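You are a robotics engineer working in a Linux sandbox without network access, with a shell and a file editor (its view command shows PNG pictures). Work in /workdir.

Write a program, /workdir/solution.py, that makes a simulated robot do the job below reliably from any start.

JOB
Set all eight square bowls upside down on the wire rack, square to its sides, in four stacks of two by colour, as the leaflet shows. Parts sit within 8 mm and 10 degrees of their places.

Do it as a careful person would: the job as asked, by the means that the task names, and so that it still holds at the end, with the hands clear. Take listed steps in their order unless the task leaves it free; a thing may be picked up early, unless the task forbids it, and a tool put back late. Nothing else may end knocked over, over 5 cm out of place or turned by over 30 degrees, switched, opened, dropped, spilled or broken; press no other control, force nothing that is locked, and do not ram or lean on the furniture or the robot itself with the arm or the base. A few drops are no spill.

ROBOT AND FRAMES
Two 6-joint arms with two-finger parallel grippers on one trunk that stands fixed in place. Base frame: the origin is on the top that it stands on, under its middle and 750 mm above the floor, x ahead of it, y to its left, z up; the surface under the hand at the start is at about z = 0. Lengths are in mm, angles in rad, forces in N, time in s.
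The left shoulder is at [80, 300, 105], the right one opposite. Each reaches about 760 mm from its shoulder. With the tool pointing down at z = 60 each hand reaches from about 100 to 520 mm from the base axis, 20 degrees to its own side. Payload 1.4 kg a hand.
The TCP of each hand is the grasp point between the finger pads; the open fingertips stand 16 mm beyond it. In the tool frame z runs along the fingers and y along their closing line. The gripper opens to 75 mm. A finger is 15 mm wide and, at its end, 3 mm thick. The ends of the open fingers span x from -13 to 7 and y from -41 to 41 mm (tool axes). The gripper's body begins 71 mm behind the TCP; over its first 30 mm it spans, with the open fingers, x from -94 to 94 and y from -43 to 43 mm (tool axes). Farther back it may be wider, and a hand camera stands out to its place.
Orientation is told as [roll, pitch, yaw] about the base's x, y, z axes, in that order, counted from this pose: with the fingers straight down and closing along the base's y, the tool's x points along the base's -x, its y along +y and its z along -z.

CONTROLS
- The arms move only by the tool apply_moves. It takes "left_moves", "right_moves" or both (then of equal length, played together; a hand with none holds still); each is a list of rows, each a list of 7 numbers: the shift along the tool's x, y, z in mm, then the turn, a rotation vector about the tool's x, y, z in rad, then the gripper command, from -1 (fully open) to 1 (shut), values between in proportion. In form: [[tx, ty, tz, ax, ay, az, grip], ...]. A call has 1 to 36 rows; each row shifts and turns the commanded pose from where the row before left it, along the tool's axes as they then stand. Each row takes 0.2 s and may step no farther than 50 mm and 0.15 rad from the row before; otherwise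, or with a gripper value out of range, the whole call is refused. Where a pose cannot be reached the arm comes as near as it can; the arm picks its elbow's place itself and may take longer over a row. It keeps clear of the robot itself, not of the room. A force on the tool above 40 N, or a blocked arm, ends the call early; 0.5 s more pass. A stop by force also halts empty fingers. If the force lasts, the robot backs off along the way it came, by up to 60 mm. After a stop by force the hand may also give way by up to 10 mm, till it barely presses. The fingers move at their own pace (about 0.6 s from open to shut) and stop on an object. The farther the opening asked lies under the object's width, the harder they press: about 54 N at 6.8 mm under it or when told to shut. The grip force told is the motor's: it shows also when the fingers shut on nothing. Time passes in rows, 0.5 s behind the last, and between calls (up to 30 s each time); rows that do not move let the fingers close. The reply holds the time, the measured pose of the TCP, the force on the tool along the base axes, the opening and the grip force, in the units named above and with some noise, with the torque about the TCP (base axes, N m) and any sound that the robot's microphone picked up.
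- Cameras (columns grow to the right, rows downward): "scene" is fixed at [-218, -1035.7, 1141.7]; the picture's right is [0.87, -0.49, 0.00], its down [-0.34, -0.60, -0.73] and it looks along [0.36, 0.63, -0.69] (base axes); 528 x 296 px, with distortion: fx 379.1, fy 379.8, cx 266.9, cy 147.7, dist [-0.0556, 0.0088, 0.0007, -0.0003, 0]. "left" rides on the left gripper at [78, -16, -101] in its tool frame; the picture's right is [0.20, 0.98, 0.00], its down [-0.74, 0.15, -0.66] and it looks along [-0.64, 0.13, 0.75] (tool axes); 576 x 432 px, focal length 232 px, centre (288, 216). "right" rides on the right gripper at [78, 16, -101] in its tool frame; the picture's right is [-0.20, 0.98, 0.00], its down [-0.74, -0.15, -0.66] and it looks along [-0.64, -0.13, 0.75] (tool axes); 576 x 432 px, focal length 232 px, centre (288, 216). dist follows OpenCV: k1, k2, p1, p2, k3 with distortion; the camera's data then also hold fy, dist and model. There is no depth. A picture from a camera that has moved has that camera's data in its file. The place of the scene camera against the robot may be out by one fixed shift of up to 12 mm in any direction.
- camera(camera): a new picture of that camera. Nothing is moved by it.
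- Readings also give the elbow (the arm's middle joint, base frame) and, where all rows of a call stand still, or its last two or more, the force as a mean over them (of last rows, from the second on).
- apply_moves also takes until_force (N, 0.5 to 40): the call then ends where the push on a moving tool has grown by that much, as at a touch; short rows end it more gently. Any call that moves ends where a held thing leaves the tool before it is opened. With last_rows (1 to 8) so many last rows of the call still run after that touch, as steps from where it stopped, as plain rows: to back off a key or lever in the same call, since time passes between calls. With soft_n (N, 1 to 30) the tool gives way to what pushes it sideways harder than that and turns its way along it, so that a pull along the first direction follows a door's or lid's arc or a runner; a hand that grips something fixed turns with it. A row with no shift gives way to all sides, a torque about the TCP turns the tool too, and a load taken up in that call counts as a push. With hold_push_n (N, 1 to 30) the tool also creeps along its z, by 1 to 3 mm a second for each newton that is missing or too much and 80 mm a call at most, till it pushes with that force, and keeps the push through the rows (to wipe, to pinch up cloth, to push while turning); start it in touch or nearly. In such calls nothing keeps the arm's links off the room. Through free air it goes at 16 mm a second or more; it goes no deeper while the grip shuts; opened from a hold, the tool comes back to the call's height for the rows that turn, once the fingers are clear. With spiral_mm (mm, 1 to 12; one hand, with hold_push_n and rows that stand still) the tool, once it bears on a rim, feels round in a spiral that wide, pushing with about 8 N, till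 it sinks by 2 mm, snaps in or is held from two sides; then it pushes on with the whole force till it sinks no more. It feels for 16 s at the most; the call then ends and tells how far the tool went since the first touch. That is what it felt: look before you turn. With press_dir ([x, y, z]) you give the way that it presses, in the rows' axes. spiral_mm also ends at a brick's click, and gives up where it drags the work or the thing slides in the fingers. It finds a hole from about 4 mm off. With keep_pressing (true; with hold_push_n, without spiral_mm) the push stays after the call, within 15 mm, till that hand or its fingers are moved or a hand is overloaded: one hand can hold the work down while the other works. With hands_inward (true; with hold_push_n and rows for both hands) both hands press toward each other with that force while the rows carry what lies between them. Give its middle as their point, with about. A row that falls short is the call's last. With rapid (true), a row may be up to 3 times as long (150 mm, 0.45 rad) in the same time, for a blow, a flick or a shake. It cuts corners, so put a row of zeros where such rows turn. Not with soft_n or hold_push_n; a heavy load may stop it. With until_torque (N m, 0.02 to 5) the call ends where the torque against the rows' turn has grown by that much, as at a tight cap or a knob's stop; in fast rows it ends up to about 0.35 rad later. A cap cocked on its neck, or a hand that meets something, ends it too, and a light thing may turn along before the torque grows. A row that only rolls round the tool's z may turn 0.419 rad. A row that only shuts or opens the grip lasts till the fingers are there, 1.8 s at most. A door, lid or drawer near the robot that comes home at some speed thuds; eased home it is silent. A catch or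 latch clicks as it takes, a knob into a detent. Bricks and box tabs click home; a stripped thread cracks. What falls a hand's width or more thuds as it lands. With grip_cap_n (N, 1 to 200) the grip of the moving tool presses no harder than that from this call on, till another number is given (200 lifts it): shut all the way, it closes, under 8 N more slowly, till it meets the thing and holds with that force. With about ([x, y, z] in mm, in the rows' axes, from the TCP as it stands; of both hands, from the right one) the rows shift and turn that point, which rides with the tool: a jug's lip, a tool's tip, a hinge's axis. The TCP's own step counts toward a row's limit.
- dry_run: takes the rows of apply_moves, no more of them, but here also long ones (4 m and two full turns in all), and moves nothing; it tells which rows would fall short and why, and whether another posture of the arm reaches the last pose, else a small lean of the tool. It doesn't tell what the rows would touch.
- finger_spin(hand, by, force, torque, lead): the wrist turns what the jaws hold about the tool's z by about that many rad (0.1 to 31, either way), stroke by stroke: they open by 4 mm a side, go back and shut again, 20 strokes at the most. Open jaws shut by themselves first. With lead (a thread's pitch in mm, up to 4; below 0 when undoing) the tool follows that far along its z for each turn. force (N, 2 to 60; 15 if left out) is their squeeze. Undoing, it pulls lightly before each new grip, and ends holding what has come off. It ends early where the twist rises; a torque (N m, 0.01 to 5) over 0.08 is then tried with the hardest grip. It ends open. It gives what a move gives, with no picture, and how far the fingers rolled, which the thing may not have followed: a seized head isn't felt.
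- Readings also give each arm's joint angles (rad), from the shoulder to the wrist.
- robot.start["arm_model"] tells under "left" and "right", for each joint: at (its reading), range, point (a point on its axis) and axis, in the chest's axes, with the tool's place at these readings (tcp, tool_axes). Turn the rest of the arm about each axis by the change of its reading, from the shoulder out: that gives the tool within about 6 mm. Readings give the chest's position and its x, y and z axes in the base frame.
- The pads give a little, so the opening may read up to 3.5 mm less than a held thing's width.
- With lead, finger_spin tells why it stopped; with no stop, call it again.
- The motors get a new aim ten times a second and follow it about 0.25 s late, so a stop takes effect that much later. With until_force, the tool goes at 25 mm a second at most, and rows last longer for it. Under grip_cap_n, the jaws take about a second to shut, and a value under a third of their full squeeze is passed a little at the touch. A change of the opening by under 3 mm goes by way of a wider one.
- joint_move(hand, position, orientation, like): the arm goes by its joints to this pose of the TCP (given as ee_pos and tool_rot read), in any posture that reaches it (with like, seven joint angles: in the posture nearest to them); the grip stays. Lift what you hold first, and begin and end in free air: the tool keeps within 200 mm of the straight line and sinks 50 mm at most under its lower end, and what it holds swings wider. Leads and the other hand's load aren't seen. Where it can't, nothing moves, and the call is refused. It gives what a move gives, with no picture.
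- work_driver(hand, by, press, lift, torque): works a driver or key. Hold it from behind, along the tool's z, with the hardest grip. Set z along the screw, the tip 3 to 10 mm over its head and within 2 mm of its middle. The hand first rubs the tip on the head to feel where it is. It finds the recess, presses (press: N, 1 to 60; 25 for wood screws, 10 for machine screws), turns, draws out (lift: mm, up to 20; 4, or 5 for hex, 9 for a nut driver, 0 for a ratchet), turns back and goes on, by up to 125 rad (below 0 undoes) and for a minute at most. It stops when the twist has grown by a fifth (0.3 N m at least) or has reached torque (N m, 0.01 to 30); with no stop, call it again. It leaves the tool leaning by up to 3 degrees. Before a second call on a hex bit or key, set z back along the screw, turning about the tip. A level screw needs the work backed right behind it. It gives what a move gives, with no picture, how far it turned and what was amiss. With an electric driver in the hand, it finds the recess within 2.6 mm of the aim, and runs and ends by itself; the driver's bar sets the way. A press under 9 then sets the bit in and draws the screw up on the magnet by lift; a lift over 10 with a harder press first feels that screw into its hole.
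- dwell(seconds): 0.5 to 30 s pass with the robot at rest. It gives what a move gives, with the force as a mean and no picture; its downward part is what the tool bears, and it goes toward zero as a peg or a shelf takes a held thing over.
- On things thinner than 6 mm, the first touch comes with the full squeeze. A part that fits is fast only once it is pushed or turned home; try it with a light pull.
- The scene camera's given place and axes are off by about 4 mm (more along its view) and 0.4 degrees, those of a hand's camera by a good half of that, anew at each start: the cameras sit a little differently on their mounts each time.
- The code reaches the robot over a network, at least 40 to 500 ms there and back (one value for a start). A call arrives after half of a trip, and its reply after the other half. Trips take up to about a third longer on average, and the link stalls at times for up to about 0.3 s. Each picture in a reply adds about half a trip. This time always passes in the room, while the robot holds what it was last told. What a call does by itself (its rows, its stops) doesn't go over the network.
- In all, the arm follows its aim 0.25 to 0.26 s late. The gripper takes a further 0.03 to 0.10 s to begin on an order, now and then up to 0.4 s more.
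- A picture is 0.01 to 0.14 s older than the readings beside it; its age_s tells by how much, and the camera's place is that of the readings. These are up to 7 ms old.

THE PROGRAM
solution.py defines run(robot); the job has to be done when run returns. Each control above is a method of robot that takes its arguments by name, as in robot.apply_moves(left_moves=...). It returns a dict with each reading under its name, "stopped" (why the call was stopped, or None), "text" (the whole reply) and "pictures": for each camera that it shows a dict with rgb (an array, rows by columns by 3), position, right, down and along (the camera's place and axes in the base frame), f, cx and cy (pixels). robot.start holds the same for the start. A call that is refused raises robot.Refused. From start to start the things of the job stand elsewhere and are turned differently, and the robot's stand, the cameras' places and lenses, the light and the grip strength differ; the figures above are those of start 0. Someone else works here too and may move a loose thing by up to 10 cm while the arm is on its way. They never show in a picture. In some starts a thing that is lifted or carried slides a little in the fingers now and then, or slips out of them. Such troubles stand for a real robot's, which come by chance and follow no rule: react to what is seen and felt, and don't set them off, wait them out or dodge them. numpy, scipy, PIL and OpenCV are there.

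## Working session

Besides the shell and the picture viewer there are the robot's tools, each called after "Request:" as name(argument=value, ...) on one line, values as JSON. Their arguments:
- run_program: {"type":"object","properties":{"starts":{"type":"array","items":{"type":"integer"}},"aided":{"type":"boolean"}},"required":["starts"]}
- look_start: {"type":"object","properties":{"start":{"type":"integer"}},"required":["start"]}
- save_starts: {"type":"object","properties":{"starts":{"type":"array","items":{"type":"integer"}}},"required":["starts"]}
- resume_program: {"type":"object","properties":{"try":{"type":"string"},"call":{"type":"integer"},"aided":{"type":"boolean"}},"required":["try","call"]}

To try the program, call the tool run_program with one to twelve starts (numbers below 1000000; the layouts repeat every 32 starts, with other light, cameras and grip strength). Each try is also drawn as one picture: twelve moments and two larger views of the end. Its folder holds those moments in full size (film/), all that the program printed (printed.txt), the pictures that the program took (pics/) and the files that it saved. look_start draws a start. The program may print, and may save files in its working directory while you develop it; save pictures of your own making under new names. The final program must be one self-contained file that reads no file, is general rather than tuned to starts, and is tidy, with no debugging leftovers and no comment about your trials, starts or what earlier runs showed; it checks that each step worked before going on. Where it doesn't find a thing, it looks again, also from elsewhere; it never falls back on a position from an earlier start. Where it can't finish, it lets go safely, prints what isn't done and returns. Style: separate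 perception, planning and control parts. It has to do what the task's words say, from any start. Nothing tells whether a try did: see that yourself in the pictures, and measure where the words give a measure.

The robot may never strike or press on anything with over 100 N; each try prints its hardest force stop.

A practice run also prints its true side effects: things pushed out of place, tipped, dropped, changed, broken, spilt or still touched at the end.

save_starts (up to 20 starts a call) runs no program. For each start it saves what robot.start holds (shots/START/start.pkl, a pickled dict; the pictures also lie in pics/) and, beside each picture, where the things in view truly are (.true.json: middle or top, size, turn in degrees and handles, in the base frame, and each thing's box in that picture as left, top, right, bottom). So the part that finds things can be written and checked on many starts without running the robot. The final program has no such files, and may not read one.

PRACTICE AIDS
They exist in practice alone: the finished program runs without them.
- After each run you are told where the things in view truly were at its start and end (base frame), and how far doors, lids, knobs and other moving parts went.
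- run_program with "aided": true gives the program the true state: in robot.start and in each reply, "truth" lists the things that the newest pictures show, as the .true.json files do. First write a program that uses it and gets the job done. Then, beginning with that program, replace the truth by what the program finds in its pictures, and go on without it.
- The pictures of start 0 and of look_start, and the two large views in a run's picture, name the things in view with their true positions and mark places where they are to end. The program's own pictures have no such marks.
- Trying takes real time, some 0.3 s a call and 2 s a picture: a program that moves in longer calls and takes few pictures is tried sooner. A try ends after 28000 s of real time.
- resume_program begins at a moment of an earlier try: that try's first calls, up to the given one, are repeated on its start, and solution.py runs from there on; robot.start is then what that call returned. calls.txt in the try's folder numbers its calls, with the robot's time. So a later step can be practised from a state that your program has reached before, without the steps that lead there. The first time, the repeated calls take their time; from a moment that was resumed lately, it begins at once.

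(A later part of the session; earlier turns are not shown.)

View /tmp/a.png

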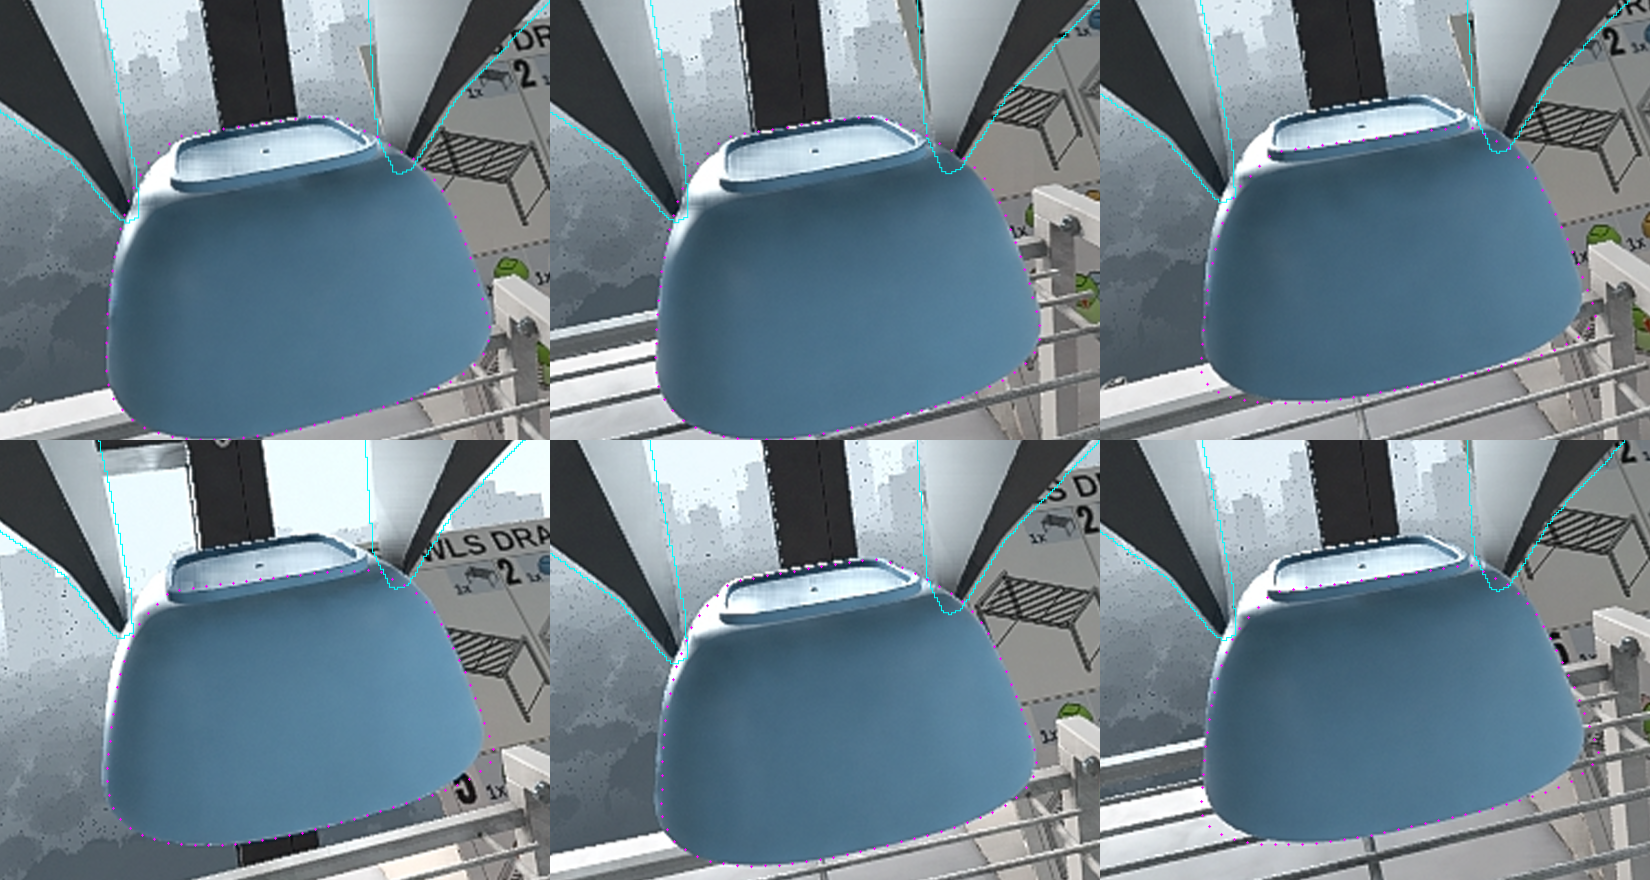

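```bash
cd /workdir; wc -l src/*.py dev/*.py; cat src/a_geometry.py src/b1_things.py
```

```text
    81 src/a_geometry.py
    51 src/b1_things.py
   133 src/b2_robot.py
   130 src/c1_view.py
    38 src/c2_fingers.py
    58 src/c3_bowls.py
   104 src/c4_rack.py
   294 src/c5_world.py
   116 src/e1_space.py
   262 src/e2_plans.py
    99 src/g1_arm.py
   272 src/g2_job.py
    60 dev/drive.py
     8 dev/fake.py
    64 dev/fit_finger.py
    52 dev/kin.py
    27 dev/lib.py
   112 dev/mock.py
    15 dev/mont.py
    38 dev/rack_ba.py
    24 dev/rackfit.py
    35 dev/rec.py
    30 dev/search_ho.py
     8 dev/see.py
    39 dev/simple.py
  2150 total
"""Sets eight square bowls upside down on the wire rack, in four stacks of two by colour.

One hand pinches a bowl's wall and turns it over. The other takes it by its base and sets it on
the rack, while the first one watches. Lengths are in mm and angles in rad.
"""
import copy
import itertools

import cv2
import numpy as np
from scipy import ndimage
from scipy.spatial.transform import Rotation


class Setback(Exception):
    """A step did not go as planned; what is seen and felt decides how to go on."""


# ----------------------------------------------------------------------------
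# Geometry: a pose is a 4x4 matrix, a doubt the covariance of a small step of it
# ----------------------------------------------------------------------------

def frame(rot=np.eye(3), pos=(0, 0, 0)):
    pose = np.zeros(np.broadcast_shapes(np.shape(rot)[:-2], np.shape(pos)[:-1]) + (4, 4))
    pose[..., :3, :3], pose[..., :3, 3], pose[..., 3, 3] = rot, pos, 1
    return pose


def shift(x=0.0, y=0.0, z=0.0):
    return frame(pos=np.stack(np.broadcast_arrays(x, y, z), -1))


def turn(x=0.0, y=0.0, z=0.0):
    return frame(Rotation.from_rotvec(np.stack(np.broadcast_arrays(x, y, z), -1)).as_matrix())


def inverse(pose):
    back = np.swapaxes(pose[..., :3, :3], -1, -2)
    return frame(back, -(back @ pose[..., :3, 3:])[..., 0])


def carry(pose, points):
    return np.asarray(points, float) @ pose[:3, :3].T + pose[:3, 3]


def step_between(a, b):
    """Shift and rotation vector, along the axes of a, that lead from a to b."""
    delta = inverse(a) @ b
    return np.concatenate([delta[..., :3, 3], Rotation.from_matrix(delta[..., :3, :3]).as_rotvec()], -1)


def stepped(pose, step):
    return pose @ frame(Rotation.from_rotvec(step[..., 3:]).as_matrix(), step[..., :3])


def apart(a, b):
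    """Distance in mm and angle in degrees between poses."""
    step = step_between(a, b)
    return np.linalg.norm(step[..., :3], axis=-1), np.degrees(np.linalg.norm(step[..., 3:], axis=-1))


def unit(vectors):
    vectors = np.asarray(vectors, float)
    return vectors / np.maximum(np.linalg.norm(vectors, axis=-1, keepdims=True), 1e-9)


def lattice(*axes):
    return np.array(list(itertools.product(*axes)), float)


def doubt(mm, degrees):
    """The doubt of a pose that is known to about so many mm and degrees."""
    return np.diag(np.r_[np.broadcast_to(mm, 3), np.radians(np.broadcast_to(degrees, 3))] ** 2)


def handed_on(frame_doubt, pose):
    """What the doubt of a frame means for a body at that pose in it."""
    back = inverse(pose)
    rot, cross = back[:3, :3], np.cross(back[:3, 3], back[:3, :3].T).T
    lever = np.block([[rot, cross], [np.zeros((3, 3)), rot]])
    return lever @ frame_doubt @ lever.T
# ----------------------------------------------------------------------------
# The things of the job
# ----------------------------------------------------------------------------

COLOURS = {"pink": (0.42, 0.01), "yellow": (0.49, 0.38), "green": (-0.02, 0.68), "blue": (-0.42, -0.2)}
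BOWL_HEIGHT = 44.0
NESTING = 9.0
# Height over the foot, half width and squareness of the outer wall.
BOWL_PROFILE = np.array([(0, 25, 5.5), (2, 26.5, 4.8), (3.5, 29.5, 4.55), (6, 32.8, 4.25), (9, 35.4, 3.9),
                         (13, 38.0, 3.6), (18, 40.3, 3.25), (25, 42.8, 3.05), (34, 45.1, 2.97), (44, 47.0, 2.95)])
UPSIDE_DOWN = turn(x=np.pi)
QUARTERS = turn(z=np.arange(4) * np.pi / 2)

# The rack's frame lies on the table under its middle, with y along the wires.
RACK_BARS = np.array([
    (-105.5, 153.8, 160.2, 105.5, 165, 171), (-105.5, -165, 160.2, 105.5, -153.8, 171),
    (96.2, -154, 145.2, 103.8, 154, 152.6), (-104, -154, 144.9, -96.6, 154, 152.1),
    (94.8, 153, 5, 105.5, 164, 160), (94.5, -165.3, 5, 105.5, -154.2, 160),
    (-105.5, 153, 5, -95, 164.3, 160), (-105.5, -165.3, 5, -94.8, -154.2, 160)]).reshape(-1, 2, 3)
RACK_HALF = np.array([105.5, 165.0])
WIRE_PITCH, WIRE_RADIUS, WIRE_HEIGHT = 16.57, 1.4, 148.0
RACK_WIRES = np.array([((x, -145, WIRE_HEIGHT), (x, 152, WIRE_HEIGHT)) for x in 78.8 - WIRE_PITCH * np.arange(11)]
                      + [((-95, y, 145.3), (95, y, 145.3)) for y in (137, -44.7, -133.9)])
DECK = WIRE_HEIGHT + WIRE_RADIUS

# The leaflet: where the stacks stand on the rack, and the order of colours and layers.
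STACKS = {"blue": (48, -55), "pink": (48, 63), "green": (-48, -55), "yellow": (-48, 63)}
ORDER = [(colour, layer) for layer in (0, 1) for colour in STACKS]


def bowl_shape(count=64):
    """Points all over a bowl's outer wall. Its frame lies in its middle, with z toward its mouth."""
    angles = np.arange(count) * 2 * np.pi / count
    height, half, power = BOWL_PROFILE.T[..., None]
    radius = half / (np.abs(np.cos(angles)) ** power + np.abs(np.sin(angles)) ** power) ** (1 / power)
    points = np.stack([radius * np.cos(angles), radius * np.sin(angles), height + 0 * angles - BOWL_HEIGHT / 2], -1)
    return points.reshape(-1, 3)


BOWL_SHAPE = bowl_shape()


def resting(x, y, support, yaw, mouth_up):
    """The pose of a bowl that lies flat at that height."""
    return shift(x, y, support + BOWL_HEIGHT / 2) @ turn(z=yaw) @ (np.eye(4) if mouth_up else UPSIDE_DOWN)


def alike(pose, model):
    """Of a bowl's four like poses, the one nearest to a model."""
    poses = pose @ QUARTERS
    return poses[np.argmin(apart(model, poses)[1])]
```

```bash
cd /workdir; cat src/b2_robot.py src/c1_view.py src/c2_fingers.py
```

```text
# ----------------------------------------------------------------------------
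# The robot's shape and kinematics
# ----------------------------------------------------------------------------

HANDS = ("left", "right")
OTHER = {"left": "right", "right": "left"}
TOOL_DOWN = np.diag([-1.0, 1.0, -1.0])
WIDE_OPEN = 75.0
# Along the tool's z: a finger's far and near edge in x, and its thickness.
FINGER = np.array([(14.6, -7.1, 5.85, 2.5), (9.9, -11.0, 5.93, 3.36), (-0.1, -19.2, 6.1, 4.98),
                   (-13.1, -29.9, 6.3, 7.21), (-28.1, -42.2, 6.56, 13.24), (-43.1, -54.5, 6.8, 19.26),
                   (-57.0, -66.0, 7.0, 27.0), (-72.0, -75.0, -6.0, 26.0)])
GRIPPER_BODY = lattice((-80, -12), (-50, 50), (-68, -100))
ARM_BALLS = 10


def finger_corners(opening, side, heights):
    """Corners of a finger's sections in the tool frame: inner far, inner near, outer near, outer far."""
    far, near, thick = (np.interp(-np.asarray(heights), -FINGER[:, 0], FINGER[:, k]) for k in (1, 2, 3))
    inner = side * (opening / 2 + 0.029 * (FINGER[0, 0] - heights))
    outer = side * (opening / 2 + thick)
    return np.stack([np.c_[x, y, heights] for x, y in ((far, inner), (near, inner), (near, outer), (far, outer))], 1)


def hand_bodies(opening):
    """The hand as convex bodies in the tool frame."""
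    bodies = [GRIPPER_BODY]
    for side in (1, -1):
        corners = finger_corners(opening, side, FINGER[:, 0])
        bodies += [corners[a:b].reshape(-1, 3) for a, b in ((0, 4), (3, 8))]
    return bodies


def wrist_balls(hand):
    """Balls (x, y, z, radius) that cover a hand's motor and camera, in its tool frame."""
    side = -1 if hand == "left" else 1
    return np.array([(-44, 0, -118, 32), (-44, 0, -150, 32), (88, 18 * side, -112, 20)]
                    + [(x, 0.2 * x * side, -114, 11) for x in (0, 20, 40, 60)])


def hand_balls(hand, opening):
    """Balls that cover a whole hand."""
    balls = [(x, y, -86, 27) for x in (-68, -20) for y in (-22, 22)]
    for x, out, z, radius in ((0, 1, 11, 6), (-8, 2, 5, 7), (0, 2, -2, 7), (-17, 3, -8, 8), (-2, 3, -15, 9),
                              (-27, 5, -20, 9), (-3, 7, -31, 11), (-22, 7, -33, 12), (-40, 8, -37, 12),
                              (-7, 12, -54, 16), (-32, 12, -56, 16), (-55, 12, -56, 16)):
        balls += [(x, way * (opening / 2 + out), z, radius) for way in (1, -1)]
    return np.vstack([wrist_balls(hand), balls])


class Kinematics:
    """One arm, with the joints: swing, shoulder, elbow, wrist pitch, wrist yaw, roll."""

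    def __init__(self, start, hand):
        model = start["arm_model"][hand]
        used = [0, 1, 3, 4, 5, 6]
        chest = np.array(start["chest position"]).round()
        points = np.array(model["point"])[used] + chest
        axes = unit(np.array(model["axis"])[used])
        reads, ranges = np.array(model["at"])[used], np.array(model["range"])[used]
        tool = frame(np.array(model["tool_axes"]).T, np.array(model["tcp"]) + chest)
        wrist = points[5] + axes[5] * ((points[4] - points[5]) @ axes[5])
        self.base = np.r_[points[0, :2], points[1, 2]]
        self.reach = np.linalg.norm(points[1, :2] - points[0, :2])
        self.upper = np.linalg.norm(points[2] - points[1])
        self.fore = np.linalg.norm(points[3] - points[2])
        self.neck = np.linalg.norm(wrist - points[3])
        self.offsets, self.stand = np.zeros(6), shift(*self.base)
        self.tip = shift(*(carry(inverse(tool), wrist) * [-1, 0, -1]))
        sense = np.sign([axes[0, 2], 1, 1, 1, -axes[4] @ tool[:3, 0], axes[5] @ tool[:3, 2]])
        ends = self.joints(tool)[:, None] + sense[:, None] * (ranges - reads[:, None])
        self.low, self.high = ends.min(axis=1), ends.max(axis=1)
        self.low[2] = max(self.low[2], 0.15)

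    def corrected(self, errors):
        """The same arm with offsets of its joints, a step of its stand and a step of its tool."""
        arm = copy.copy(self)
        arm.offsets, arm.stand, arm.tip = errors[:6], stepped(self.stand, errors[6:12]), stepped(self.tip, errors[12:])
        return arm

    def joints(self, poses):
        """Joint angles for tool poses; NaN where the arm is too short."""
        poses = inverse(self.stand) @ poses @ inverse(self.tip)
        rot, wrist = poses[..., :3, :3], poses[..., :3, 3]
        swing = np.arctan2(wrist[..., 1], wrist[..., 0])
        out = np.stack([np.cos(swing), np.sin(swing), 0 * swing], -1)
        side = np.stack([-np.sin(swing), np.cos(swing), 0 * swing], -1)
        along = rot[..., 2]
        yaw = np.arcsin(np.clip((along * side).sum(-1), -1, 1))
        pitch = (np.arctan2((along * out).sum(-1), along[..., 2]) + np.pi / 2) % (2 * np.pi) - np.pi / 2
        hinge = np.cos(pitch)[..., None] * out - np.sin(pitch)[..., None] * np.array([0, 0, 1.0])
        roll = np.arctan2(-(rot[..., 1] * hinge).sum(-1), (rot[..., 0] * hinge).sum(-1))
        r = np.hypot(wrist[..., 0], wrist[..., 1]) - self.reach - self.neck * np.sin(pitch)
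        z = wrist[..., 2] - self.neck * np.cos(pitch)
        bend = (r * r + z * z - self.upper ** 2 - self.fore ** 2) / (2 * self.upper * self.fore)
        elbow = np.where(np.abs(bend) <= 1, np.arccos(np.clip(bend, -1, 1)), np.nan)
        shoulder = np.arctan2(r, z) - np.arctan2(self.fore * np.sin(elbow), self.upper + self.fore * np.cos(elbow))
        return np.stack([swing, shoulder, elbow, pitch - shoulder - elbow, yaw, roll], -1) - self.offsets

    def chain(self, joints):
        """Shoulder, elbow, knuckle and wrist points, the wrist yaw's axis and the tool's pose."""
        swing, shoulder, elbow, pitch, yaw, roll = np.moveaxis(joints + self.offsets, -1, 0)[..., None]
        ahead, left, up, origin = self.stand[:3].T
        out, side = np.cos(swing) * ahead + np.sin(swing) * left, np.cos(swing) * left - np.sin(swing) * ahead

        def leaning(angle):
            return np.sin(angle) * out + np.cos(angle) * up

        pitch = shoulder + elbow + pitch
        points = [origin + self.reach * out]
        for length, angle in ((self.upper, shoulder), (self.fore, shoulder + elbow), (self.neck, pitch)):
            points.append(points[-1] + length * leaning(angle))
        hinge = leaning(pitch + np.pi / 2)
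        along = np.cos(yaw) * leaning(pitch) + np.sin(yaw) * side
        x_axis = np.cos(roll) * hinge + np.sin(roll) * np.cross(along, hinge)
        return points, hinge, frame(np.stack([x_axis, np.cross(along, x_axis), along], -1), points[-1]) @ self.tip

    def pose(self, joints):
        return self.chain(joints)[2]

    def slack(self, joints):
        """The least distance of any joint from an end of its range."""
        return np.nan_to_num(np.minimum(joints - self.low, self.high - joints).min(-1), nan=-1.0)

    def balls(self, joints, on_hand):
        """Middles and radii of balls that cover the arm and what its hand bears, for any number of postures."""
        (shoulder, elbow, knuckle, wrist), hinge, poses = self.chain(joints)
        spots = [(shoulder + (elbow - shoulder) * t, 46) for t in (0.5, 0.75)]
        spots += [(elbow + (knuckle - elbow) * t, r) for t, r in ((0, 60), (0.25, 66), (0.5, 56), (0.75, 46), (1, 42))]
        spots += [(wrist - 48 * hinge, 38), (0.5 * (wrist + knuckle) - 25 * hinge, 36), (wrist, 34)]
        hand = on_hand[:, :3] @ np.swapaxes(poses[..., :3, :3], -1, -2) + poses[..., None, :3, 3]
        middles = np.concatenate([np.stack([spot for spot, _ in spots], -2), hand], -2)
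        return middles, np.r_[[radius for _, radius in spots], on_hand[:, 3]]
# ----------------------------------------------------------------------------
# Perception
# ----------------------------------------------------------------------------

def chroma(rgb):
    """Colour as a point of the plane, grey at the origin, apart from brightness."""
    red, green, blue = rgb[..., 0], rgb[..., 1], rgb[..., 2]
    top = np.maximum(np.maximum(red, green), blue) + 8
    return np.stack([(red - 0.5 * (green + blue)) / top, 0.866 * (green - blue) / top], -1)


def sample(image, pixels):
    """Bilinear samples of an image at pixels of any shape."""
    flat = np.asarray(pixels, np.float32).reshape(-1, 2)
    grid = np.resize(flat, (len(flat) // 512 + 1, 512, 2))
    values = cv2.remap(image, grid, None, cv2.INTER_LINEAR, borderMode=cv2.BORDER_REPLICATE)
    return values.reshape((-1,) + image.shape[2:])[:len(flat)].reshape(np.shape(pixels)[:-1] + image.shape[2:])


class View:
    """A picture, freed of distortion, with the pose that was told for its camera."""

    def __init__(self, picture, white=None):
        self.focal = np.array([picture["f"], picture.get("fy", picture["f"])])
        self.middle = np.array([picture["cx"], picture["cy"]]) - 0.5
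        self.rgb = np.asarray(picture["rgb"], np.float32)
        if np.any(picture.get("dist", 0)):
            lens = np.array([[self.focal[0], 0, self.middle[0]], [0, self.focal[1], self.middle[1]], [0, 0, 1]])
            self.rgb = cv2.undistort(self.rgb, lens, np.array(picture["dist"], float))
        axes = np.array([picture["right"], picture["down"], picture["along"]]).T
        self.pose = frame(Rotation.from_matrix(axes).as_matrix(), picture["position"])
        self.doubt, self.on_rack = doubt(2.0, 0.6), False
        self.size = np.array(self.rgb.shape[1::-1])
        self.hidden = np.zeros(self.rgb.shape[:2], np.uint8)
        self.white = self.find_white() if white is None else white
        self.soft = cv2.GaussianBlur(self.rgb, (0, 0), 0.7)
        self.shades = np.log(self.soft + 25)
        self.chroma = chroma(self.soft * (self.white.mean() / self.white).astype(np.float32))
        self._likeness = {}

    def find_white(self):
        """The colour of the bright, nearly grey things, chiefly the table."""
        pixels = self.rgb[::4, ::4].reshape(-1, 3)
        pixels = pixels[np.linalg.norm(chroma(pixels), axis=1) < 0.3]
        level = pixels.mean(axis=1)
        bright = pixels[(level >= np.percentile(level, 45)) & (level <= np.percentile(level, 92))]
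        return np.maximum(np.median(bright, axis=0), 1.0)

    def likeness(self, colour):
        """About 1 where the picture has that bowl colour and 0 where it is grey."""
        if colour not in self._likeness:
            aim = np.array(COLOURS[colour], np.float32)
            aim /= aim @ aim
            along, across = self.chroma @ aim, np.abs(self.chroma @ np.array([-aim[1], aim[0]]))
            self._likeness[colour] = np.clip(along - 2.0 * np.maximum(across - 0.15, 0), -0.2, 0.9).astype(np.float32)
        return self._likeness[colour]

    def project(self, points):
        """Pixels of points that are given in the camera's frame."""
        return points[..., :2] / np.maximum(points[..., 2:], 1.0) * self.focal + self.middle

    def rays(self, pixels):
        flat = (np.asarray(pixels, float) - self.middle) / self.focal
        return np.concatenate([flat, np.ones_like(flat[..., :1])], -1)

    def shows(self, pixels, border=3):
        """Which pixels lie in the picture and behind no known thing."""
        inside = ((pixels >= border) & (pixels <= self.size - 1 - border)).all(axis=-1)
        cells = np.clip(np.round(pixels), 0, self.size - 1).astype(int)
        return inside & (self.hidden[cells[..., 1], cells[..., 0]] == 0)

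    def covered(self, bodies, grow=0):
        """Mask of convex bodies, each a set of points in the camera's frame."""
        mask = np.zeros_like(self.hidden)
        for points in bodies:
            points = points[points[:, 2] > 8]
            if len(points) >= 3:
                pixels = np.clip(self.project(points), -4000, 4000)
                cv2.fillConvexPoly(mask, cv2.convexHull(np.round(pixels * 8).astype(np.int32)), 1, shift=3)
        if grow:
            mask = cv2.dilate(mask, cv2.getStructuringElement(cv2.MORPH_ELLIPSE, (2 * grow + 1, 2 * grow + 1)))
        return mask

    def normal_slopes(self, pose, points, normals):
        """How many pixels points move along their normals for a step of the body's pose."""
        seen = carry(pose, points)
        scaled = normals * self.focal / seen[:, 2:]
        pull = np.c_[scaled, -(scaled * seen[:, :2]).sum(axis=1) / seen[:, 2]] @ pose[:3, :3]
        return np.c_[pull, np.cross(points, pull)]


class Fit:
    """A body's pose in a camera's frame, its doubt, how much of the body was seen and how well it matched."""

    def __init__(self, pose, pose_doubt, seen, matched):
        self.pose, self.doubt, self.seen, self.matched = pose, pose_doubt, seen, matched


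def robust_step(slopes, gaps, weights, scale, pull, information):
    """Gauss-Newton step that closes the gaps, ignores stray ones and heeds a prior."""
    step = np.zeros(len(pull))
    for _ in range(4):
        trust = weights / (1 + ((gaps - slopes @ step) / scale) ** 2) ** 2
        normal = slopes.T @ (slopes * trust[:, None]) + information
        step = np.linalg.solve(normal, slopes.T @ (trust * gaps) + information @ pull)
    return step, normal


def refine_edges(view, pixels, normals):
    """Offsets along the normals to where the colour is halfway between its two sides."""
    offsets = np.arange(-3, 3.01, 0.5)
    colours = sample(view.rgb, pixels[:, None] + offsets[:, None] * normals[:, None])
    inner, outer = colours[:, :2].mean(axis=1), colours[:, -2:].mean(axis=1)
    change = inner - outer
    share = ((colours - outer[:, None]) * change[:, None]).sum(-1) / ((change ** 2).sum(-1)[:, None] + 1)
    return 0.5 * (np.clip(share, 0, 1).sum(axis=1) - len(offsets) / 2)


def find_steps(view, image, pixels, normals, reach):
    """The strongest fall of an image along each normal: its offset and its height."""
    offsets = np.arange(-reach - 4, reach + 4.01, 1.0)
    spots = pixels[:, None] + offsets[:, None] * normals[:, None]
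    values = sample(image, spots)
    sums = values[:, :-2] + values[:, 1:-1] + values[:, 2:]
    falls = (sums[:, 1:-5] - sums[:, 5:-1]) / 3
    clear = view.shows(spots)
    falls *= clear[:, 1:-7] & clear[:, 4:-4] & clear[:, 7:-1]
    offsets = offsets[4:-4]
    best = np.argmax(falls * (1 - 0.4 * (offsets / reach) ** 2), axis=1)
    return offsets[best], falls[np.arange(len(best)), best]
def finger_outline(view, tool, opening):
    """Points on the edges of both fingers that the hand's camera sees, with pixels and normals."""
    points, ahead = [], []
    for side in (1, -1):
        tip = finger_corners(opening, side, FINGER[:1, 0])[0]
        lines = [finger_corners(opening, side, np.linspace(13.5, -26, 25))[:, 0],
                 finger_corners(opening, side, np.linspace(13.5, -42, 31))[:, 2],
                 np.linspace(tip[0], tip[1], 7)[1:]]
        points += [line[:-1] for line in lines]
        ahead += [line[1:] for line in lines]
    points = np.vstack(points)
    pixels = view.project(carry(tool, points))
    along = unit(view.project(carry(tool, np.vstack(ahead))) - pixels)
    return points, pixels, np.c_[along[:, 1], -along[:, 0]]


def find_camera_mount(view, told_tool, opening):
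    """The camera's true pose in the tool frame, from where its picture shows the open fingers."""
    told = inverse(view.pose) @ told_tool

    def contrast(spots, normals):
        return np.linalg.norm(sample(view.shades, spots + normals) - sample(view.shades, spots - normals), axis=-1)

    _, pixels, normals = finger_outline(view, told, opening)
    shifts = lattice(range(-16, 17, 2), range(-16, 17, 2))
    best = shifts[np.minimum(contrast(pixels + shifts[:, None], 2 * normals), 1.5).mean(axis=1).argmax()]
    error = np.r_[told[:3, :3].T @ np.r_[0.55 * best, 0], 0, 0, 0]
    for reach in (7, 6, 5, 4, 3, 3, 3, 2, 2, 2):
        tool = stepped(told, error)
        points, pixels, normals = finger_outline(view, tool, opening)
        offsets = np.arange(-reach, reach + 0.1, 0.5)
        strength = contrast(pixels[:, None] + offsets[:, None] * normals[:, None], normals[:, None])
        gaps = offsets[strength.argmax(axis=1)]
        gaps += np.clip(refine_edges(view, pixels + gaps[:, None] * normals, normals), -1, 1)
        found = strength.max(axis=1) > 0.25
        error += robust_step(view.normal_slopes(tool, points, normals), gaps, 4.0 * found, max(0.6, reach / 2.5),
                             -error, np.linalg.inv(doubt(2.5, 0.3)))[0]
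    return inverse(stepped(told, error * (np.mean(found & (np.abs(gaps) < 1)) > 0.5)))
```

```bash
cd /workdir; cat src/c3_bowls.py src/c4_rack.py
```

```text
def bowl_outline(view, pose, count=120):
    """Evenly spaced points of a bowl's outline: on the bowl, as pixels, and their outward normals."""
    pixels = view.project(carry(pose, BOWL_SHAPE))
    hull = cv2.convexHull(pixels.astype(np.float32), returnPoints=False)[:, 0]
    after = np.roll(hull, -1)
    sides = pixels[after] - pixels[hull]
    lengths = np.maximum(np.linalg.norm(sides, axis=1), 1e-6)
    ends = np.cumsum(lengths)
    marks = (np.arange(count) + 0.5) * ends[-1] / count
    k = np.searchsorted(ends, marks)
    share = (1 - (ends[k] - marks) / lengths[k])[:, None]
    points = BOWL_SHAPE[hull[k]] * (1 - share) + BOWL_SHAPE[after[k]] * share
    return points, view.project(carry(pose, points)), unit(np.c_[sides[k, 1], -sides[k, 0]])


def bowl_share(view, pose, colour=None):
    """How much of a bowl at that pose would be seen; with a colour, how much of what is seen has it."""
    if pose[2, 3] < 55:
        return 0.0
    _, pixels, _ = bowl_outline(view, pose, 40)
    middle = pixels.mean(axis=0)
    pixels = middle + np.array([0.4, 0.7, 0.9])[:, None, None] * (pixels - middle)
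    seen = view.shows(pixels)
    if colour is None:
        return seen.mean()
    return (seen & (sample(view.likeness(colour), pixels) > 0.3)).sum() / max(seen.sum(), 1)


def fit_bowl(view, colour, guess, guess_doubt):
    """Moves a guessed bowl until its outline lies on the edge of its colour."""
    likeness, information = view.likeness(colour), np.linalg.inv(guess_doubt)
    pose, widest = guess, np.clip(24 * view.focal[0] / np.linalg.norm(guess[:3, 3]), 6, 24)
    for reach in np.r_[np.geomspace(widest, 3, 6).round(), 3, 2, 2]:
        points, pixels, normals = bowl_outline(view, pose)
        gaps, falls = find_steps(view, likeness, pixels, normals, reach)
        edges = pixels + gaps[:, None] * normals
        found = (falls > 0.16) & (sample(likeness, edges - 3 * normals) > 0.3)
        if reach <= 4:
            gaps = gaps + np.clip(refine_edges(view, edges, normals), -1.5, 1.5)
        noise = max(0.7, reach / 3.0)
        step, normal = robust_step(view.normal_slopes(pose, points, normals), gaps, found * 0.5 / noise ** 2,
                                   1.5 * noise, step_between(pose, guess), information)
        pose = stepped(pose, step)
    seen = view.shows(pixels + 4 * normals) & view.shows(pixels - 4 * normals)
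    matched = (seen & found & (np.abs(gaps) < 1.5)).sum() / max(seen.sum(), 1)
    return Fit(pose, np.linalg.inv(normal), seen.mean(), matched)


def find_patches(view, colour, taken):
    """Middles and inner radii of the patches of a colour that lie outside a mask, the largest first."""
    patches = cv2.morphologyEx((view.likeness(colour) > 0.4).astype(np.uint8), cv2.MORPH_CLOSE, np.ones((5, 5)))
    depth = cv2.distanceTransform(np.pad(patches & (taken == 0), 1), cv2.DIST_L2, 5)[1:-1, 1:-1]
    found = []
    while depth.max() > 5 and len(found) < 6:
        radius, pixel = depth.max(), np.unravel_index(depth.argmax(), depth.shape)[::-1]
        found.append((np.array(pixel, float), radius))
        cv2.circle(depth, tuple(map(int, pixel)), int(2 * radius), 0, -1)
    return found
def rack_lines(eye):
    """The rack's wires and those edges of its bars that face an eye, as ends and radii."""
    lines = [(*ends, WIRE_RADIUS) for ends in RACK_WIRES]
    for bar in RACK_BARS:
        along = np.argmax(bar[1] - bar[0])
        first, second = (along + 1) % 3, (along + 2) % 3
        for i, j in itertools.product((0, 1), repeat=2):
            if (eye[first] > bar[i, first]) == i or (eye[second] > bar[j, second]) == j:
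                ends = bar.copy()
                ends[:, first], ends[:, second] = bar[i, first], bar[j, second]
                lines.append((*ends, 0.0))
    return lines


def rack_profiles(view, pose, reach):
    """For short pieces of the rack's lines: their middles, normals, and how well each pixel offset suits them."""
    pieces = []
    for start, end, radius in rack_lines(inverse(pose)[:3, 3]):
        marks = np.linspace(start, end, int(np.linalg.norm(end - start) / 24) + 1)
        pieces += [np.r_[a, b, radius] for a, b in zip(marks, marks[1:])]
    pieces = np.array(pieces)
    first, last = carry(pose, pieces[:, :3]), carry(pose, pieces[:, 3:6])
    a, b = view.project(first), view.project(last)
    lengths = np.linalg.norm(b - a, axis=1)
    use = (np.minimum(first[:, 2], last[:, 2]) > 30) & (lengths > 4) & view.shows((a + b) / 2, 6)
    pieces, a, b, lengths = pieces[use], a[use], b[use], lengths[use]
    along = unit(b - a)
    normals = np.c_[along[:, 1], -along[:, 0]]
    offsets = np.arange(-reach - 10, reach + 10.1, 0.5)
    spots = (a + b)[:, None] / 2 + (np.minimum(lengths, 30)[:, None] * np.linspace(-0.45, 0.45, 6))[..., None] \
        * along[:, None]
    spots = spots[:, None] + offsets[:, None, None] * normals[:, None, None]
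    shades = sample(view.shades, spots).mean(axis=2)
    edges = np.linalg.norm(np.roll(shades, 1, axis=1) - np.roll(shades, -1, axis=1), axis=-1)
    edges = edges / (edges + 0.06)
    half = np.round(2 * pieces[:, 6] * view.focal[0] / first[use, 2]).astype(int).clip(2, 16) * (pieces[:, 6] > 0)
    rows, columns = np.arange(len(pieces))[:, None], np.arange(len(offsets))
    suits = np.sqrt(edges[rows, (columns - half[:, None]) % len(offsets)]
                    * edges[rows, (columns + half[:, None]) % len(offsets)])
    suits -= ndimage.uniform_filter1d(suits, 25, axis=1)
    suits *= ndimage.minimum_filter1d(view.shows(spots).all(axis=2).astype(np.float32), 9, axis=1)
    weights = np.sqrt(np.minimum(lengths, 30) / 30)[:, None]
    return (pieces[:, :3] + pieces[:, 3:6]) / 2, normals, (weights * suits[:, 20:-20]).astype(np.float32)


def anneal(slopes, profiles, pull, information, blurs, count):
    """The step of a pose that lays most pieces on their peaks, by a search from coarse to fine."""
    random = np.random.default_rng(0)
    middle, rows = profiles.shape[1] // 2, np.arange(len(profiles)) * profiles.shape[1]
    stiffness = slopes.T @ slopes / len(slopes)

    def jitter(normal):
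        return random.standard_normal((count, 6)) @ np.linalg.cholesky(np.linalg.inv(normal)).T

    steps = jitter(information + stiffness / (middle / 3) ** 2)
    for blur in blurs:
        table = ndimage.gaussian_filter1d(ndimage.maximum_filter1d(profiles, 2 * int(blur) + 1, axis=1), blur, axis=1)
        table[:, [0, -1]] = 0
        cells = np.clip((2 * steps @ slopes.T + middle + 0.5).astype(np.int32), 0, 2 * middle)
        scores = table.ravel()[cells + rows].sum(axis=1) - 0.3 * (((steps - pull) @ information) * (steps - pull)).sum(1)
        elite = steps[np.argsort(-scores)[:count // 12]]
        steps = np.resize(elite, (count, 6)) + jitter(4 * information + stiffness / (0.35 * blur) ** 2)
        steps[:len(elite)] = elite
    return elite[0]


def fit_rack(view, guess, guess_doubt, reaches):
    """Moves a guessed rack until its wires and bars lie on lines of the picture."""
    pose, information = guess, np.linalg.inv(guess_doubt)
    for reach in reaches:
        points, normals, profiles = rack_profiles(view, pose, reach)
        if len(points) < 12:
            return Fit(guess, guess_doubt, 0.0, 0.0)
        blurs = np.geomspace(min(reach / 4, 5), 1, 6 + reach // 3)
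        profiles[np.abs(points[:, 2] - WIRE_HEIGHT) < 0.01] *= 0.5
        pose = stepped(pose, anneal(view.normal_slopes(pose, points, normals), profiles,
                                    step_between(pose, guess), information, blurs, 150 * reach))
    for reach in (3, 2, 2):
        points, normals, profiles = rack_profiles(view, pose, reach)
        if len(points) < 12:
            return Fit(guess, guess_doubt, 0.0, 0.0)
        peaks = np.maximum(profiles - 0.6 * profiles.max(axis=1, keepdims=True), 1e-6)
        gaps = peaks @ np.arange(-reach, reach + 0.1, 0.5) / peaks.sum(axis=1)
        weights = np.clip(profiles.max(axis=1) / 0.2, 0, 1) ** 2
        step, normal = robust_step(view.normal_slopes(pose, points, normals), gaps, weights, 1.2,
                                   step_between(pose, guess), information)
        pose = stepped(pose, step)
    wires = np.abs(points[:, 2] - WIRE_HEIGHT) < 0.01
    peaks = profiles[:, 2 * reach - 1:2 * reach + 2].mean(axis=1)
    scores = [peaks[group].sum() / (group.sum() + 15) for group in (wires, ~wires)]
    return Fit(pose, np.linalg.inv(normal), len(points) / 300, 0.25 * scores[0] + 0.75 * scores[1])


def find_rack(view, guesses, guess_doubt, reaches):
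    """The best fit from several guesses. The wires look alike, so it is tried some wires farther on, too."""
    best = max((fit_rack(view, guess, guess_doubt, reaches) for guess in guesses), key=lambda fit: fit.matched)
    loose = guess_doubt + doubt((20, 5, 0), 0)
    for _ in range(3):
        rivals = [fit_rack(view, best.pose @ shift(x=k * WIRE_PITCH), loose, (10,)) for k in (-3, -2, -1, 1, 2, 3)]
        rivals = [fit for fit in rivals if fit.matched > best.matched and apart(fit.pose, best.pose)[0] > 8]
        if not rivals:
            break
        best = max(rivals, key=lambda fit: fit.matched)
    return best
```

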